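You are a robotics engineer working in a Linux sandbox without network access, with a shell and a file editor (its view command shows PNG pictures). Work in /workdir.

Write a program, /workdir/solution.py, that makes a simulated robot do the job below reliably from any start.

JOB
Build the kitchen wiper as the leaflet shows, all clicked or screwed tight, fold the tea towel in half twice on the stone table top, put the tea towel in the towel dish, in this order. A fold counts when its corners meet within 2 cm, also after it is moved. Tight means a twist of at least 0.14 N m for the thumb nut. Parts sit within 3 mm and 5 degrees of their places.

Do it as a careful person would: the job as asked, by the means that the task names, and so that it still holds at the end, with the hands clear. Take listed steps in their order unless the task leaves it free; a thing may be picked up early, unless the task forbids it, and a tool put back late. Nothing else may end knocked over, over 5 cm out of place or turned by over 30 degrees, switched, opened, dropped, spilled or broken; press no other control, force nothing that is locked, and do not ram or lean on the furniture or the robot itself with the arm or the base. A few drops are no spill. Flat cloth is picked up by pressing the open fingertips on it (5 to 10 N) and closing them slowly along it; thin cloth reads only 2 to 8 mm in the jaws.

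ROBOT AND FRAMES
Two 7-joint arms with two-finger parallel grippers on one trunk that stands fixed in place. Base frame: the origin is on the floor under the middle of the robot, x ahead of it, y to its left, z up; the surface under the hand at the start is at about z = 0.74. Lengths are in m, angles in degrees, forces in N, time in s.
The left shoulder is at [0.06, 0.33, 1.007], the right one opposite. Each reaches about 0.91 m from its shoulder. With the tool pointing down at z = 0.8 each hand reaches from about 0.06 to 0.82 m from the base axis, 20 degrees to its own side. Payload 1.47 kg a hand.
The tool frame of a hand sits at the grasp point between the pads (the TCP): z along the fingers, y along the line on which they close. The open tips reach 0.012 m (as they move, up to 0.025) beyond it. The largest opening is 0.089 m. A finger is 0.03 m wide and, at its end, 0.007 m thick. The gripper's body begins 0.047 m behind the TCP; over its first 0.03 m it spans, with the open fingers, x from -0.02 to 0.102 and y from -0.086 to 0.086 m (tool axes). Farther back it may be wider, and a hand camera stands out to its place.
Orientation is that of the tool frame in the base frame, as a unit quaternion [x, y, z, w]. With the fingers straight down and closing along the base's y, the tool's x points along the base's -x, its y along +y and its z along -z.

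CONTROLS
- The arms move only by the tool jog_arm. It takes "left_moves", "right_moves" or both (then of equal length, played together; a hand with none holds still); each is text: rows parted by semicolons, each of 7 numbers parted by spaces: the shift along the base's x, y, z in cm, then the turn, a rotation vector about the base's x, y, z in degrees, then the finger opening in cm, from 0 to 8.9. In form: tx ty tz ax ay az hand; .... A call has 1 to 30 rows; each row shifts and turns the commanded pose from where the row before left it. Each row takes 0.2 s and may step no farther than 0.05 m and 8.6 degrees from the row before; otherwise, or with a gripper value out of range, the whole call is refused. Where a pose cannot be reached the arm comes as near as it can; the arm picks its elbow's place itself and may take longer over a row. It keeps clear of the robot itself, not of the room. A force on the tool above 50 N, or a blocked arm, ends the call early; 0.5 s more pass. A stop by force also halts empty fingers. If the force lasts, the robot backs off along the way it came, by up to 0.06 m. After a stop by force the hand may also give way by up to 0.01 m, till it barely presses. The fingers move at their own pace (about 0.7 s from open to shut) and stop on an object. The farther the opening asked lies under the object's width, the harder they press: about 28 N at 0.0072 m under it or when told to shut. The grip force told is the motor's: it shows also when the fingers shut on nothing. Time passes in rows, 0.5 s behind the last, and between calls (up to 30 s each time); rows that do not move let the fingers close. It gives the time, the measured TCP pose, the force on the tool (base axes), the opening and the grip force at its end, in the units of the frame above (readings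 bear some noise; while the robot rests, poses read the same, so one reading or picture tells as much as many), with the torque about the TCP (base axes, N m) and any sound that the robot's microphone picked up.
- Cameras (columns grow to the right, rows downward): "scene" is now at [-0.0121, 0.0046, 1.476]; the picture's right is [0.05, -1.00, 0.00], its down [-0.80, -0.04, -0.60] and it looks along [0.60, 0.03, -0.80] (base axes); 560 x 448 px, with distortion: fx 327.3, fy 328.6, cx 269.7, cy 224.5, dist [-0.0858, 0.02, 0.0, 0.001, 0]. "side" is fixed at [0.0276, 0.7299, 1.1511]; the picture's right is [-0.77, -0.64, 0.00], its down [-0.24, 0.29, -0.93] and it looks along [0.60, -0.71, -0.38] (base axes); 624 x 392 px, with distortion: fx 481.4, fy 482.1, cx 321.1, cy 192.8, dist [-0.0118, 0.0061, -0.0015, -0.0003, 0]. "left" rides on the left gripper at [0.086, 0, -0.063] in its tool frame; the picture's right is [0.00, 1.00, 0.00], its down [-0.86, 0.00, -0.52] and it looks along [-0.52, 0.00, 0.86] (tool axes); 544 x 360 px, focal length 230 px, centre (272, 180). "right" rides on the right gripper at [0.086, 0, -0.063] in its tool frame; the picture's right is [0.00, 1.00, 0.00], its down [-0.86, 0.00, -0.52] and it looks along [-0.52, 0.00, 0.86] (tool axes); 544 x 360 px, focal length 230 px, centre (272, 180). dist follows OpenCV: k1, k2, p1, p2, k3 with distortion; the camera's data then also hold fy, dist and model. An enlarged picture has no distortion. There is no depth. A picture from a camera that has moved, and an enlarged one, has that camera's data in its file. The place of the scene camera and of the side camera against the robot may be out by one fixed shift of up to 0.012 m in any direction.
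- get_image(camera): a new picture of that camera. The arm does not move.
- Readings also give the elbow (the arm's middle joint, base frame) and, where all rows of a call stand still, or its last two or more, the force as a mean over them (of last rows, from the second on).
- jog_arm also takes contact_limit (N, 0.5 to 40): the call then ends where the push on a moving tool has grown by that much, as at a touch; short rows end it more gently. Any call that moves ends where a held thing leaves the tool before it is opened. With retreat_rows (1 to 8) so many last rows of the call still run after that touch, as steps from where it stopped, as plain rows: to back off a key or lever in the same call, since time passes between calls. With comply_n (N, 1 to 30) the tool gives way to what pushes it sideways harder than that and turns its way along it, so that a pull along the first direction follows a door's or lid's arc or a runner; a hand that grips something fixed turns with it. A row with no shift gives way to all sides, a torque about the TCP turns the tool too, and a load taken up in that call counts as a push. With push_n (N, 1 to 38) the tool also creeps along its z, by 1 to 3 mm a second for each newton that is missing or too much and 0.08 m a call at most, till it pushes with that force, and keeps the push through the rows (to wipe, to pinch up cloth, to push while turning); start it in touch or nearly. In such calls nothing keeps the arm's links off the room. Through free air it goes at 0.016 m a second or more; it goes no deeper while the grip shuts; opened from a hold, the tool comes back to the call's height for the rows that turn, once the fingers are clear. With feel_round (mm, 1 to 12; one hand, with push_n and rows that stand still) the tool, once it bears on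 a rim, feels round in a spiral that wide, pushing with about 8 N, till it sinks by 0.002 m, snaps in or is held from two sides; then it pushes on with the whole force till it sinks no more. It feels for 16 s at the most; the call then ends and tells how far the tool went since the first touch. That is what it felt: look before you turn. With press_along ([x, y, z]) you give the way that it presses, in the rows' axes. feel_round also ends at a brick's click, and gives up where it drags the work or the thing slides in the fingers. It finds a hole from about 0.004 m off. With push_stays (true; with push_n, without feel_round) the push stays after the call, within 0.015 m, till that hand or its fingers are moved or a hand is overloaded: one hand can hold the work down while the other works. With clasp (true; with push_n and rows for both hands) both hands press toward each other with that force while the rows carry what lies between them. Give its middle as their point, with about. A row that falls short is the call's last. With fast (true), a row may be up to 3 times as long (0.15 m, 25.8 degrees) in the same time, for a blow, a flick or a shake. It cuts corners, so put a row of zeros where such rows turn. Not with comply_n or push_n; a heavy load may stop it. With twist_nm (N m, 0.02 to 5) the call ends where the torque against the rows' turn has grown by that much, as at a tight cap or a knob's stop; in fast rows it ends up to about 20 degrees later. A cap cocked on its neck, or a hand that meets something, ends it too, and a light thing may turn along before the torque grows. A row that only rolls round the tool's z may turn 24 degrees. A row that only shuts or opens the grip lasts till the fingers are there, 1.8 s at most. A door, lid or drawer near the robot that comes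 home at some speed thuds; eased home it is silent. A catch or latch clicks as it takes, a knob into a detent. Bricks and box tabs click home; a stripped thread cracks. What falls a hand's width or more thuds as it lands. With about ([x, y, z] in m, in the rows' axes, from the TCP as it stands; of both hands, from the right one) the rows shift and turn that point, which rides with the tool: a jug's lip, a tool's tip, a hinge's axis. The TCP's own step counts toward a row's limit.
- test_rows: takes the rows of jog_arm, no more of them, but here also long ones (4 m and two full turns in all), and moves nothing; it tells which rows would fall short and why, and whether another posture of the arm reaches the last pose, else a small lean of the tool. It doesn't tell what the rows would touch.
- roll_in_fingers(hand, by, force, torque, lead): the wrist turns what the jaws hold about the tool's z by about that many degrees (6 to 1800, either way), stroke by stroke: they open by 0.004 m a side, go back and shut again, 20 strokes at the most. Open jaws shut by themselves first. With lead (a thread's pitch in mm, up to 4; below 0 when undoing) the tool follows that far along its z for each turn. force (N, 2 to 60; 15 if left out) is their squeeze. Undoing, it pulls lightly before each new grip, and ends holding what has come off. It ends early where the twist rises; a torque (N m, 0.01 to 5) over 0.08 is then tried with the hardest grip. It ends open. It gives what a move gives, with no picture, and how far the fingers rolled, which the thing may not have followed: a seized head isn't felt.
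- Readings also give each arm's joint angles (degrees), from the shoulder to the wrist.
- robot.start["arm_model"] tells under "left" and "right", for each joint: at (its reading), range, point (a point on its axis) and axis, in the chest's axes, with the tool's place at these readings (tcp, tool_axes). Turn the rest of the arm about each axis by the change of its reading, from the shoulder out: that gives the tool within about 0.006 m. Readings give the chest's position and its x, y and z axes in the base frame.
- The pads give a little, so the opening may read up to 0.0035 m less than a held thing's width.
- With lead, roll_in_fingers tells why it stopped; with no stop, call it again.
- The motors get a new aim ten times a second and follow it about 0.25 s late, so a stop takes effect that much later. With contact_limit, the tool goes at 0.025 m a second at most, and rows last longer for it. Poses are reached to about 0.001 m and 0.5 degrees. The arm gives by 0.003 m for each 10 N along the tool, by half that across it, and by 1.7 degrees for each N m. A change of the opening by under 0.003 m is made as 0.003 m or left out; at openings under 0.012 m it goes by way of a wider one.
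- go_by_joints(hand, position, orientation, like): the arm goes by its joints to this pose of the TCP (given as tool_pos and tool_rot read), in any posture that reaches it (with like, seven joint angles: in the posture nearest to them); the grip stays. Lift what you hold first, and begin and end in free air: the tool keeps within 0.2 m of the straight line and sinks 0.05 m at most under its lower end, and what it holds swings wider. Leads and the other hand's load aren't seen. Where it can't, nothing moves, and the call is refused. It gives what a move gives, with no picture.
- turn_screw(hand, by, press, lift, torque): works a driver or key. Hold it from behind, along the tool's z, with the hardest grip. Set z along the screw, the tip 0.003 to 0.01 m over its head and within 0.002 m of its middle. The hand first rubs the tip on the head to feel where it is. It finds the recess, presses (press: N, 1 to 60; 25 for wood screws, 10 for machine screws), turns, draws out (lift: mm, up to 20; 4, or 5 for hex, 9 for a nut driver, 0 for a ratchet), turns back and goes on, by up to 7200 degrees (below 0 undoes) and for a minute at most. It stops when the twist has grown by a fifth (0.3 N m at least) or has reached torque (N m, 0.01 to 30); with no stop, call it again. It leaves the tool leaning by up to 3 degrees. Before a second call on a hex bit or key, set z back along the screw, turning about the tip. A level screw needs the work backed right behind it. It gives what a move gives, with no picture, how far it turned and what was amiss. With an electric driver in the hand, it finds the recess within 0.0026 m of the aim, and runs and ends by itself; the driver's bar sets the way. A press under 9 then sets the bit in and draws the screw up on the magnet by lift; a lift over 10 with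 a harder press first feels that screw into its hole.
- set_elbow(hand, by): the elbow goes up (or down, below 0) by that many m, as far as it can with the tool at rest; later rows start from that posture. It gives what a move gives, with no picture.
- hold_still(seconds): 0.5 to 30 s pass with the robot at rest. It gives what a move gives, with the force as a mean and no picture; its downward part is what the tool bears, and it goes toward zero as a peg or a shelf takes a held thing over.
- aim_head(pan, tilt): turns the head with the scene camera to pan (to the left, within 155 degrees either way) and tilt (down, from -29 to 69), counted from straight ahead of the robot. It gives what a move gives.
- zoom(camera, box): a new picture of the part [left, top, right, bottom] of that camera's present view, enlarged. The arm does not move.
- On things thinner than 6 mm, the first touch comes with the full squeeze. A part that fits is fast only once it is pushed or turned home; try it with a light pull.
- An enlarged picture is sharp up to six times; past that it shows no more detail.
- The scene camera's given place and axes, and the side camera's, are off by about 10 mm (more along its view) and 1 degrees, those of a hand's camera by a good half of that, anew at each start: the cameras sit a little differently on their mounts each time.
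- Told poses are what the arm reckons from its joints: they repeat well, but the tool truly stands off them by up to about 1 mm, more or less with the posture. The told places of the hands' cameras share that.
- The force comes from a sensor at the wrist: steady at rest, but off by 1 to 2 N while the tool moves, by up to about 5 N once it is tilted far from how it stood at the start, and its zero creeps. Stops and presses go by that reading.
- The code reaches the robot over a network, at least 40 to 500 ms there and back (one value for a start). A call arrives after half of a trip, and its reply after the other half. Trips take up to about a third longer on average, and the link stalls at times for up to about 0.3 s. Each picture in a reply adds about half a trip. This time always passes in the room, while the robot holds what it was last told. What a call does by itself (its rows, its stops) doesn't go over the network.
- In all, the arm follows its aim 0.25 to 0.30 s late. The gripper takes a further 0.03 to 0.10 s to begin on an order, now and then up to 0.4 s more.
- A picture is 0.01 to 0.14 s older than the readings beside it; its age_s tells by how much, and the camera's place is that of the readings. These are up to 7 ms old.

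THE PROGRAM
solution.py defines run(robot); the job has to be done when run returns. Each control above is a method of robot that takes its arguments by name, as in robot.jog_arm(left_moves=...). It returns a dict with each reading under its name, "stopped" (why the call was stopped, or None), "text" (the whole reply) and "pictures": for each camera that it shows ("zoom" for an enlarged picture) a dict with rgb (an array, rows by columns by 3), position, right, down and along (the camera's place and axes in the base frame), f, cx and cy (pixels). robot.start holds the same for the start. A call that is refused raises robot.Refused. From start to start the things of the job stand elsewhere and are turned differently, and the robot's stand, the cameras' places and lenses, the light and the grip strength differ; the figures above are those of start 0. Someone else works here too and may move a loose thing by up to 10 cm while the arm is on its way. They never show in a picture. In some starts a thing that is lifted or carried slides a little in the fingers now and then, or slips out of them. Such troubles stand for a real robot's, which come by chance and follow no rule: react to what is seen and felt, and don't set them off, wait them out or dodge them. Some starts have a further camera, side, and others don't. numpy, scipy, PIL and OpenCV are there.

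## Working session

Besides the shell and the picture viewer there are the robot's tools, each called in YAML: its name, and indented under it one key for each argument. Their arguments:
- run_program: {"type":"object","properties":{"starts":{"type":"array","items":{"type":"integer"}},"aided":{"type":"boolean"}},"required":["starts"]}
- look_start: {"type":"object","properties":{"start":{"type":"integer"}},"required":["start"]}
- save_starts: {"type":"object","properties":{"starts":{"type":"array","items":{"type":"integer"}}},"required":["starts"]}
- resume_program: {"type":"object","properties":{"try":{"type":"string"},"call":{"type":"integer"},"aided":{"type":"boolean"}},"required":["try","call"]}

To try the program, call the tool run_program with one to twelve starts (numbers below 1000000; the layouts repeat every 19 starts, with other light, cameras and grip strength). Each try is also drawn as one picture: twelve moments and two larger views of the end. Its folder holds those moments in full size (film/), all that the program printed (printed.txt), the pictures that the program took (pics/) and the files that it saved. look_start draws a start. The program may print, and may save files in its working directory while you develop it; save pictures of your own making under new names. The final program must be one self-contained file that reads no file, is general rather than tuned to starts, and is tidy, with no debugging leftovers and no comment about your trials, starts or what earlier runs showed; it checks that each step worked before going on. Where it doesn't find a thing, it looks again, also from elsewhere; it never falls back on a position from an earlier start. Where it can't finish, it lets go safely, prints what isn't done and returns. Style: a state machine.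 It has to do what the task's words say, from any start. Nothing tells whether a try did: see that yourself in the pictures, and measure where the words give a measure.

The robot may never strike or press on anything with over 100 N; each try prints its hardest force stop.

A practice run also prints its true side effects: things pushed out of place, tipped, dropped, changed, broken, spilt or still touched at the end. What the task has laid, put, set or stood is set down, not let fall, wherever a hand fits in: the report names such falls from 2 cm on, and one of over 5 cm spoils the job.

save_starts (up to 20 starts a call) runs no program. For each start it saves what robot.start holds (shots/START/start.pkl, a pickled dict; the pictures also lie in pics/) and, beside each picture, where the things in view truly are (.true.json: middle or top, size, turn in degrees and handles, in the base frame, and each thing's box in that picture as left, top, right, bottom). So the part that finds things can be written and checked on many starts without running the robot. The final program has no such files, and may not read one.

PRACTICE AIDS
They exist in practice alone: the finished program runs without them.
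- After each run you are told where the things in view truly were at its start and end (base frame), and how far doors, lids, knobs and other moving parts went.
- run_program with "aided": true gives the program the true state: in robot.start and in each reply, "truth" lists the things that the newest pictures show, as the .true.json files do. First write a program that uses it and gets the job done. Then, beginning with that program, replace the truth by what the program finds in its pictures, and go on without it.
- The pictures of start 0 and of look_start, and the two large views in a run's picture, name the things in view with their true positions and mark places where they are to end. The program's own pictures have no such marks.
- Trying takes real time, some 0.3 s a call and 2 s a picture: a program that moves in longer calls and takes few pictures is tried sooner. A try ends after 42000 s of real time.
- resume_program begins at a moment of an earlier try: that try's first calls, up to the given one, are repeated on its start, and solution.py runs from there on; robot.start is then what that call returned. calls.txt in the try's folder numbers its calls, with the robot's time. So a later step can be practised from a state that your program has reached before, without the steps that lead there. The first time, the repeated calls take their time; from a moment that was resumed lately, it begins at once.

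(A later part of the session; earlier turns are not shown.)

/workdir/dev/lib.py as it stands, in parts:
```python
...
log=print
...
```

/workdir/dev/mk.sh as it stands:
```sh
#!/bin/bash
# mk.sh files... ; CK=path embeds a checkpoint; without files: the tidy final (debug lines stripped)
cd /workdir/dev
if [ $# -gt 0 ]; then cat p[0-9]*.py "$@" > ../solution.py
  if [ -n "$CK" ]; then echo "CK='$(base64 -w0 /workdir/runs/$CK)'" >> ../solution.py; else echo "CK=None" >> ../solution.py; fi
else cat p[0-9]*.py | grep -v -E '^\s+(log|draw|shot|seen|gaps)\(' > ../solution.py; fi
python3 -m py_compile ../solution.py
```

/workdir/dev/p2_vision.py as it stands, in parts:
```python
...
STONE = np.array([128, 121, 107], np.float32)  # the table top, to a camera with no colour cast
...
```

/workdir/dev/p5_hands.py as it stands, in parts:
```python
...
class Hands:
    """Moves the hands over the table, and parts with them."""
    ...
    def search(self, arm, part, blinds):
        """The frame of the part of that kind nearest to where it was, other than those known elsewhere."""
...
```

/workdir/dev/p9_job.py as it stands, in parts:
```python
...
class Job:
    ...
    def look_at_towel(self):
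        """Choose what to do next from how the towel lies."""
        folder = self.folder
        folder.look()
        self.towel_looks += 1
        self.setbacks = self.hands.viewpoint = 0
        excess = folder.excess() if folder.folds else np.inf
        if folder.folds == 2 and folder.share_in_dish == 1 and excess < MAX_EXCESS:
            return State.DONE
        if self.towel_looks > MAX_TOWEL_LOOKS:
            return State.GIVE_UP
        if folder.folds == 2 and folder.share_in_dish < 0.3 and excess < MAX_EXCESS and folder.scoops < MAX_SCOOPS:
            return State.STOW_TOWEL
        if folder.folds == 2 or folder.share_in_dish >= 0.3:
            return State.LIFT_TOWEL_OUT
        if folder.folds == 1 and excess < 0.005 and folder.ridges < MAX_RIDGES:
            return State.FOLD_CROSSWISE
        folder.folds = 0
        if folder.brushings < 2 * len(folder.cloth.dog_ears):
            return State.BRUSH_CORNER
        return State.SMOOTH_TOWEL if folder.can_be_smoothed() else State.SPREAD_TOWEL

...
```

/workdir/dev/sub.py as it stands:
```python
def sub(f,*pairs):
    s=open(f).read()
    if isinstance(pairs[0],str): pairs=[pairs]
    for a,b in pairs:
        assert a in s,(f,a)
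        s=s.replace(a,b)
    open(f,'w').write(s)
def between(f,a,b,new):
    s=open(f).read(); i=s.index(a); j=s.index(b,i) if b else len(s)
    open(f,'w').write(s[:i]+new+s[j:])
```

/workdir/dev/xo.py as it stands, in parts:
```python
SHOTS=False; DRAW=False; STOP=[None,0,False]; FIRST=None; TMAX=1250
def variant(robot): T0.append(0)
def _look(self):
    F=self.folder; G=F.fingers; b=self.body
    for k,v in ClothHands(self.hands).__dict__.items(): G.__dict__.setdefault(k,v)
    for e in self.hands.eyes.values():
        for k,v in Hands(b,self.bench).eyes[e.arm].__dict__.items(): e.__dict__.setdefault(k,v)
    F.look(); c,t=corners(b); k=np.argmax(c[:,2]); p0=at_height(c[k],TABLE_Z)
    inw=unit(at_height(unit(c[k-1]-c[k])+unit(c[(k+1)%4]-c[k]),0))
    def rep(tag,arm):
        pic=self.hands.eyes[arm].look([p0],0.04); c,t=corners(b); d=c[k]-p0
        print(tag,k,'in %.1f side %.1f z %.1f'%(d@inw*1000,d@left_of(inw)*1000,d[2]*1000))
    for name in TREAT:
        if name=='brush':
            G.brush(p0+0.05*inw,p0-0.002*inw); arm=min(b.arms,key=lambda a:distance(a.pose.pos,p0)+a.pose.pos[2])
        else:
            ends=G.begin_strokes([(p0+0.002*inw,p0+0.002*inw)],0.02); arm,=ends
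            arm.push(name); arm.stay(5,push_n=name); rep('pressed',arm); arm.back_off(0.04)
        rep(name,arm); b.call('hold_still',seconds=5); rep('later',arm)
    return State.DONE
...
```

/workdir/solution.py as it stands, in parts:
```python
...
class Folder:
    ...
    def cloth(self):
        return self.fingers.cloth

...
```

```bash
cd /workdir/dev; grep -n "class Eye" -A22 p*.py | cut -c1-170; python3 - <<'EOF'
s=open('xo.py').read()
s=s.replace("""    for e in self.hands.eyes.values():
        for k,v in Hands(b,self.bench).eyes[e.arm].__dict__.items(): e.__dict__.setdefault(k,v)
""","""    self.hands.viewpoint=0; self.hands.handled=None
    for a,e in self.hands.eyes.items():
        a.is_stuck=False; e.__dict__.setdefault('stone',np.array(STONE[a.side]))
""")
import numpy as np
from PIL import Image
s+="STONE=%r\n"%{k:np.median(np.array(Image.open('/workdir/runs/066_start18/pics/000_%s.png'%k).convert('RGB')).reshape(-1,3),axis=0).tolist() for k in('left','right')}
open('xo.py','w').write(s)
EOF
tail -1 xo.py; CK=066_start18/ck0257.pkl ./mk.sh xdev.py xj.py xo.py
```

```text
p4_bench.py:10:class Eye:
p4_bench.py-11-    """A hand camera, with what is known of its mount and of its colours."""
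p4_bench.py-12-
p4_bench.py-13-    def __init__(self, arm):
p4_bench.py-14-        self.arm, self.error = arm, NO_ERROR
p4_bench.py-15-        view = View(arm.body.robot.start["pictures"][arm.side], opening=arm.width)
p4_bench.py-16-        self.size, self.focal = view.size.astype(float), view.focal
p4_bench.py-17-        top = list(itertools.product(np.arange(0.46, 0.8, 0.01), np.arange(-0.5, 0.5, 0.01), [TABLE_Z]))
p4_bench.py-18-        self.stone = np.median([STONE, *view.colours_at(top) * view.white], axis=0)
p4_bench.py-19-
p4_bench.py-20-    def take(self, box):
p4_bench.py-21-        reply = self.arm.body.call("zoom", camera=self.arm.side, box=[round(side) for side in box])
p4_bench.py-22-        return View(reply["pictures"]["zoom"], self.error, self.arm.width, self.stone)
p4_bench.py-23-
p4_bench.py-24-    def look(self, points, margin=0.01):
p4_bench.py-25-        """An enlarged picture of the points and of a margin round them."""
p4_bench.py-26-        camera = self.arm.pose @ NOMINAL_MOUNT @ self.error
p4_bench.py-27-        offsets = block((-1, 1), (-1, 1), (0,)) / MM * margin
p4_bench.py-28-        local = camera.local((np.asarray(points)[:, None] + offsets).reshape(-1, 3))
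p4_bench.py-29-        pixels = np.clip(self.size / 2 + self.focal * local[:, :2] / np.maximum(local[:, 2:], 0.01), 0, self.size)
p4_bench.py-30-        half = self.size / 2 * max(0.17, *np.ptp(pixels, axis=0) / self.size)
p4_bench.py-31-        middle = np.clip((pixels.min(axis=0) + pixels.max(axis=0)) / 2, half, self.size - half)
p4_bench.py-32-        return self.take([*(middle - half), *(middle + half)])
STONE={'left': [112.0, 109.0, 107.0], 'right': [122.0, 119.0, 112.0]}
```

resume_program:
  try: "066_start18"
  call: 257
  aided: true

```text
start 18: the program crashed; ended at 464 s after 0 calls; force stops 0; side effects: wiper lip on the floor; wiper handle on the floor; wiper button1 on the floor; wiper nut2 on the floor; wiper pad1 on the floor; wiper lip was dropped, not set down; picture: runs/076_start18/film.png
truly, at the start (base frame, m): wiper head middle [0.462, 0.137, 0.757], turned -94.0 degrees; rubber strip middle [0.362, 0.084, 0.746], turned -98.0 degrees; clamp bar middle [0.626, 0.127, 0.744], turned -95.0 degrees; wiper handle middle [0.365, 0.358, 0.754], turned 83.0 degrees; black button middle [0.534, 0.505, 0.745], turned -64.0 degrees; black button middle [0.322, 0.524, 0.745], turned -104.0 degrees; black button middle [0.703, 0.374, 0.745], turned -15.0 degrees; black button middle [0.705, 0.239, 0.745], turned -72.0 degrees; thumb nut middle [0.45, 0.553, 0.746], turned -97.0 degrees; thumb nut middle [0.445, 0.444, 0.746], turned 38.0 degrees; grip pad middle [0.376, 0.277, 0.745], turned -169.0 degrees; grip pad middle [0.69, 0.176, 0.745], turned -177.0 degrees; hanging eyelet middle [0.7, 0.306, 0.749], turned -42.0 degrees; tea towel middle [0.559, -0.119, 0.754], its own corners [[0.511, -0.022, 0.741], [0.471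, -0.084, 0.741], [0.634, -0.244, 0.742], [0.639, -0.157, 0.769]], 41% lying open; stone table top top [0.64, 0.0, 0.74], turned -90.0 degrees; towel dish top [0.569, -0.433, 0.744], turned -93.0 degrees
truly, at the end (base frame, m): wiper head middle [0.193, 0.03, 0.063], turned -89.0 degrees; rubber strip middle [0.286, 0.175, 0.011], turned 86.0 degrees; clamp bar middle [0.193, 0.03, 0.057], turned -89.0 degrees; wiper handle middle [0.538, -0.175, 0.014], turned -171.0 degrees; black button middle [0.232, 0.074, 0.008], turned 94.0 degrees; black button middle [0.17, 0.053, 0.052], turned 134.0 degrees; black button middle [0.169, 0.034, 0.054], turned -149.0 degrees; black button middle [0.153, 0.029, 0.054], turned 110.0 degrees; thumb nut middle [0.157, -0.057, 0.052], turned -153.0 degrees; thumb nut middle [0.216, 0.042, 0.006], turned 177.0 degrees; grip pad middle [0.323, 0.19, 0.005], turned 77.0 degrees; grip pad middle [0.163, 0.008, 0.058], turned 62.0 degrees; hanging eyelet middle [0.154, 0.049, 0.059], turned -103.0 degrees; tea towel middle [0.536, -0.002, 0.741], its own corners [[0.413, -0.176, 0.741], [0.664, -0.177, 0.741], [0.661, 0.179, 0.741], [0.411, 0.172, 0.753]], 100% lying open; stone table top top [0.64, 0.0, 0.74], turned -90.0 degrees; towel dish top [0.569, -0.433, 0.744], turned -93.0 degrees
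Traceback (most recent call last):
  File "solution.py", line 3666, in run
    variant(robot); job.run()
                    ~~~~~~~^^
  File "solution.py", line 3320, in run
    self.state = getattr(self, self.state.name.lower())()
                 ~~~~~~~~~~~~~~~~~~~~~~~~~~~~~~~~~~~~~~^^
  File "solution.py", line 3644, in g
    try: r=f(self)
           ~^^^^^^
  File "solution.py", line 3453, in spread_towel
    self.folder.open_up()
    ~~~~~~~~~~~~~~~~~~~^^
  File "solution.py", line 3009, in open_up
    merits = {edge: self.appeal(edge) for edge in self.cloth.edges}
                                                  ^^^^^^^^^^^^^^^^
AttributeError: 'NoneType' object has no attribute 'edges'
```

```bash
cd /workdir/dev; sed -i "s/FIRST=None/FIRST='LOOK_AT_TOWEL'/" xo.py; CK=066_start18/ck0257.pkl ./mk.sh xdev.py xj.py xo.py
```

```text
(no output)
```

resume_program:
  try: "066_start18"
  call: 257
  aided: true

```text
start 18: the program ran to its end; ended at 529 s after 45 calls; force stops 0; side effects: wiper lip on the floor; wiper handle on the floor; wiper button1 on the floor; wiper nut2 on the floor; wiper pad1 on the floor; wiper lip was dropped, not set down; picture: runs/077_start18/film.png
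truly, at the start (base frame, m): wiper head middle [0.462, 0.137, 0.757], turned -94.0 degrees; rubber strip middle [0.362, 0.084, 0.746], turned -98.0 degrees; clamp bar middle [0.626, 0.127, 0.744], turned -95.0 degrees; wiper handle middle [0.365, 0.358, 0.754], turned 83.0 degrees; black button middle [0.534, 0.505, 0.745], turned -64.0 degrees; black button middle [0.322, 0.524, 0.745], turned -104.0 degrees; black button middle [0.703, 0.374, 0.745], turned -15.0 degrees; black button middle [0.705, 0.239, 0.745], turned -72.0 degrees; thumb nut middle [0.45, 0.553, 0.746], turned -97.0 degrees; thumb nut middle [0.445, 0.444, 0.746], turned 38.0 degrees; grip pad middle [0.376, 0.277, 0.745], turned -169.0 degrees; grip pad middle [0.69, 0.176, 0.745], turned -177.0 degrees; hanging eyelet middle [0.7, 0.306, 0.749], turned -42.0 degrees; tea towel middle [0.559, -0.119, 0.754], its own corners [[0.511, -0.022, 0.741], [0.471, -0.084, 0.741], [0.634, -0.244, 0.742], [0.639, -0.157, 0.769]], 41% lying open; stone table top top [0.64, 0.0, 0.74], turned -90.0 degrees; towel dish top [0.569, -0.433, 0.744], turned -93.0 degrees
truly, at the end (base frame, m): wiper handle middle [0.538, -0.175, 0.014], turned -171.0 degrees; tea towel middle [0.536, -0.002, 0.741], its own corners [[0.413, -0.176, 0.741], [0.664, -0.177, 0.741], [0.661, 0.179, 0.741], [0.41, 0.173, 0.749]], 100% lying open; stone table top top [0.64, 0.0, 0.74], turned -90.0 degrees; towel dish top [0.569, -0.433, 0.744], turned -93.0 degrees; towel dish middle [0.569, -0.433, 0.759], turned -93.0 degrees; leaflet middle [0.857, 0.215, 0.873], turned -88.0 degrees
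pressed 3 in -1.4 side -1.4 z 0.0
5 3 in -0.7 side -0.7 z 10.0
later 3 in -0.7 side -0.7 z 10.0
pressed 3 in 0.0 side 0.0 z 0.0
25 3 in -1.4 side 0.0 z 10.0
later 3 in -1.4 side 0.0 z 10.0
brush 3 in -2.8 side 0.0 z 8.0
later 3 in -1.4 side 0.0 z 9.0
The wiper is built, and the folded tea towel lies in its dish.
```

```bash
cd /workdir/dev; python3 - <<'EOF'
import glob,re
for s in (162,163,165,166,167,168,169,171,172,173):
    L=open('/workdir/runs/075_start%d/log.txt'%s).read().split('FIRSTDONE')[1].split('STATE fold_len')[0].split('\n'); out=[]; w=None
    for l in L:
        if l.startswith('RESULT seen'):
            if w: out.append('L'+str(w))
            w=None; out.append(re.search(r'open \d\.(\d+)',l)[1])
        if l.startswith('  lay '): w={}
        m=re.match(r'\d+ t[\d.]+ jog_ (\w) .*\[ *([-\d.]+) +([-\d.]+) +([-\d.]+) *\] y.* g ([\d.]+) ([\d.]+)',l)
        if m and w is not None and float(m[4])>0.9 and 0<float(m[5])<0.012 and float(m[6])>10: w.setdefault(m[1],round(float(m[5])*1000,1))
    print(s,' '.join(out).replace("'",''))
EOF
cat t_show.py; python3 t_show.py 075_start162:10-25 075_start167:9-15
```

```text
162 L{l: 5.2} 49 L{l: 2.2, r: 2.2} 50 49 51 50 L{r: 3.7} 49 49 L{l: 1.9, r: 3.3} 47 48 49 49 L{l: 3.0, r: 3.7} 48 46 49 L{l: 3.3} 56
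163 L{l: 3.6} 48 L{l: 1.9} 60 L{l: 2.9, r: 2.4} 63 L{l: 2.9, r: 4.0} 63 62 L{l: 2.4, r: 1.9} 99 00
165 50 L{r: 10.4} 53 55 L{r: 2.4} 54 56 56 56 L{l: 2.4, r: 7.6} 49 50 50 49 50 52 L{l: 4.0, r: 2.8} 43 L{l: 2.4, r: 2.4} 89 91 91 92
166 L{r: 6.1} 49 51 50 50 49 L{l: 2.3} 63 L{l: 2.3, r: 11.5} 98 99 99
167 L{r: 7.2} 25 25 25 25 25 25 L{r: 11.2} 23 24 24 24 24 24 25 25 26 26 26 26 26 L{l: 2.5} 46 48 48 L{r: 2.5} 53
168 L{r: 2.4} 51 L{l: 2.4, r: 2.9} 97 98 99
169 49 L{l: 2.3, r: 2.3} 60 59 60 60 L{l: 2.3, r: 2.3} 90 92 99 99
171 50 57 58 L{l: 2.4, r: 2.4} 99 99
172 L{l: 6.8} 26 26 26 26 26 26 26 L{l: 6.0, r: 4.0} 18 L{l: 4.0} 35 L{l: 11.2, r: 10.4} 37 37 41 39 40 40 40 40 L{l: 2.0} 48
173 L{r: 3.3} 43 L{l: 3.6, r: 3.6} 46 46 L{l: 2.4, r: 2.1} 93 93 93 93 L{r: 2.4} 87 87 L{l: 3.3, r: 2.1} 81 82 82 81 80 L{l: 2.4, r: 2.4} 99 99
# what was really done at each look: t_show.py run_startS:a-b ...
from lib import *
ims=[]
for a in sys.argv[1:]:
    run,r=a.split(':'); lo,hi=map(int,r.split('-')); d='/workdir/runs/'+run
    L=open(d+'/log.txt').read().split('\n'); R=[i for i,l in enumerate(L) if l.startswith('RESULT seen')]+[len(L)]
    for n in range(lo,min(hi,len(R)-1)+1):
        c=load_cloth(f'{d}/s{n:02d}_plan.npz'); pl=c.plan
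        im=np.clip(pl.raw*200,0,255).astype(np.uint8); im[~pl.seen]=0; P=lambda p:tuple(pl.pixels(p).round().astype(int).tolist()); txt=''
        V=lambda l:[np.array(x.split(),float) for x in re.findall(r'\[([-\d. ]+)\]',l)]
        for l in L[R[n-1]:R[n]]:
            if l.startswith(('  tow','  tug')): v=V(l); cv2.arrowedLine(im,P(v[0]),P(v[1]),(0,0,255),3); txt+=l[1:5]+(' %.0f'%float(l.split(']')[2].split()[0]) if 'tow' in l else '')
            if l.startswith('  lay'): txt+=' lay'+l.split(']')[1].split()[1]
            if l.startswith('  brushed'): cv2.circle(im,P(V(l)[0]),10,(0,255,0),3); txt+=' brush'
            if l.startswith('  taut'): txt+=' taut'
            if l.startswith('STATE smooth'): txt+=' sm'
            if l.startswith('SETBACK'): txt+=' !'
            if re.search(r"jog_ . (7|8|9|10|11) \{'push_n': (8|10)",l): cv2.circle(im,P(V(l)[0]),9,(255,0,255),3)
            if l.startswith('  edges'):
                m=re.search(r'\(([\d.]+), (\w+), ([\d.]+)\)',l)
                if m and c.edges: e=min(c.edges,key=lambda e:abs(e.merit-float(m.group(1)))+30*abs(e.seen_length-float(m.group(3)))); cv2.line(im,P(e.ends[0].pos),P(e.ends[1].pos),(255,0,0),3); txt+=' '+m.group(1)
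        if np.ndim(c.true):
            for q in c.true: cv2.circle(im,P(q),5,(255,255,0),-1)
        M=np.float32([[1,0,(pl.low[1]+0.38)*1000],[0,1,(pl.low[0]-0.26)*1000]]); im=cv2.warpAffine(im,M,(760,620),borderValue=(90,90,90))
        im=np.ascontiguousarray(im[::-1,::-1]); cv2.putText(im,'%s:%d%s'%(run.split('start')[1],n,txt),(4,40),0,1.4,(255,0,0),3); ims.append(im)
sheet(ims,7,scale=0.35)
```

View /workdir/pics/m.png

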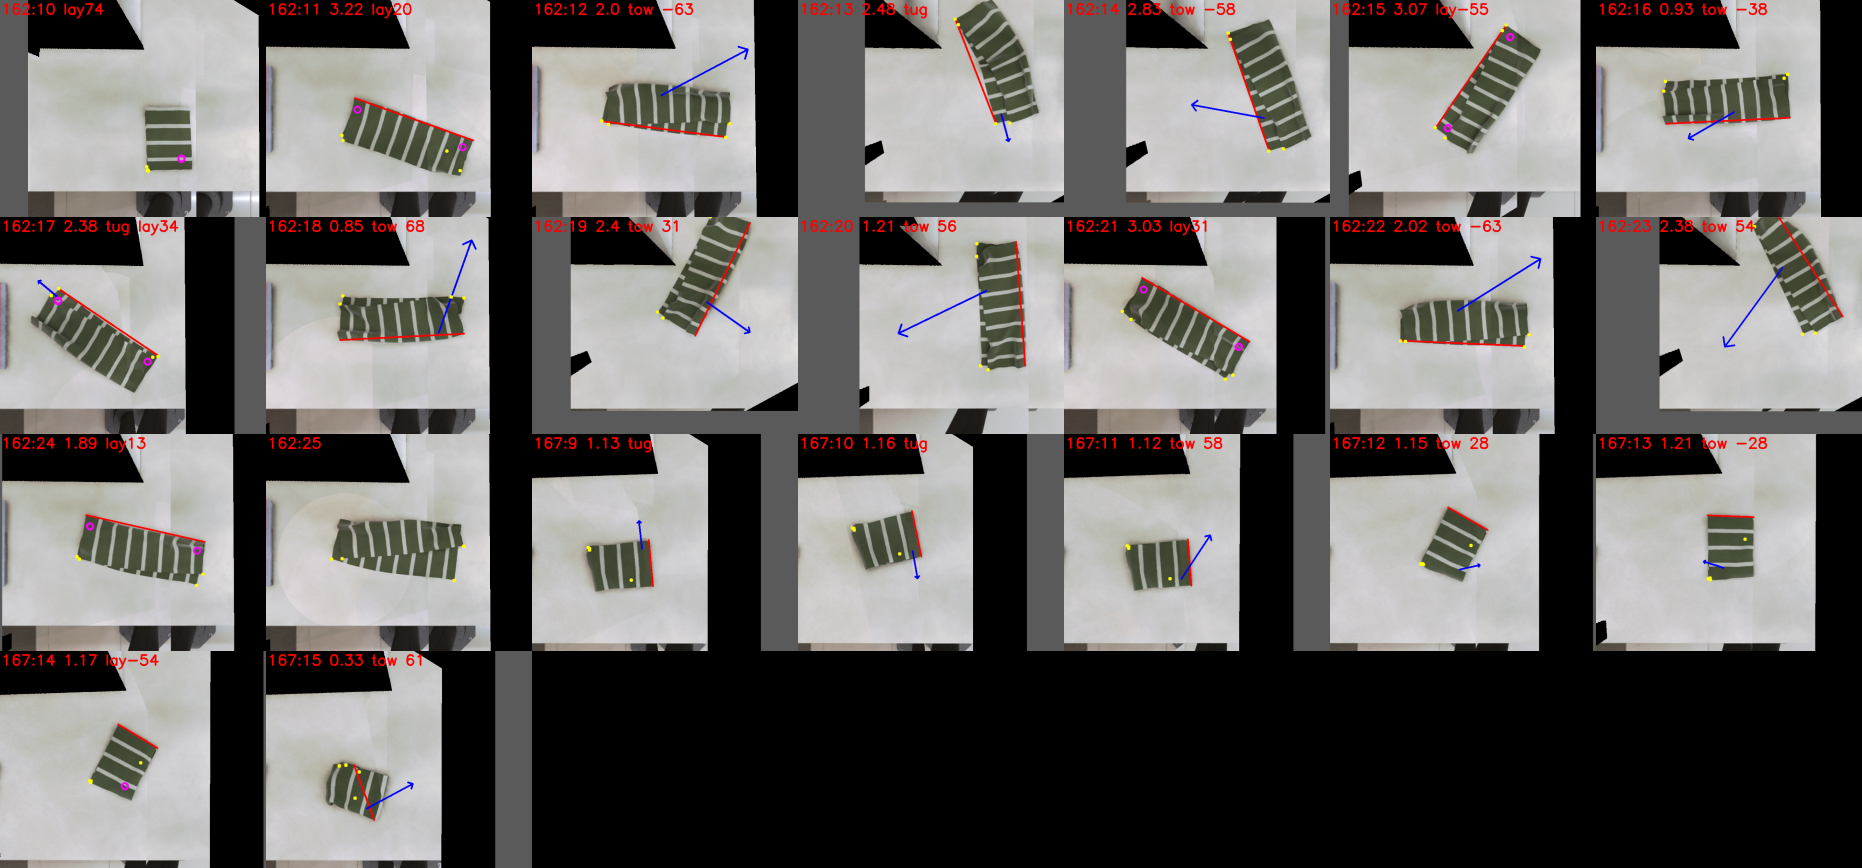

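```bash
cd /workdir/dev; cat > e.py <<'EOF'
from sub import *
sub('p9_job.py','if folder.folds == 2 or folder.share_in_dish >= 0.3:','if folder.folds == 2 or folder.share_in_dish >= 0.3 or folder.cloth.lies_open < 0.28:')
EOF
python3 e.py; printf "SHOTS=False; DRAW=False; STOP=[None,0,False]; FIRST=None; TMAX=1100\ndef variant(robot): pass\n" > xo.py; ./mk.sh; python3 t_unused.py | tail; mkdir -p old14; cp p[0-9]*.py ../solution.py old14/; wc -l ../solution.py
```

```text
attrs never read set()
undefined set()
long lines 0 132
3505 ../solution.py
```

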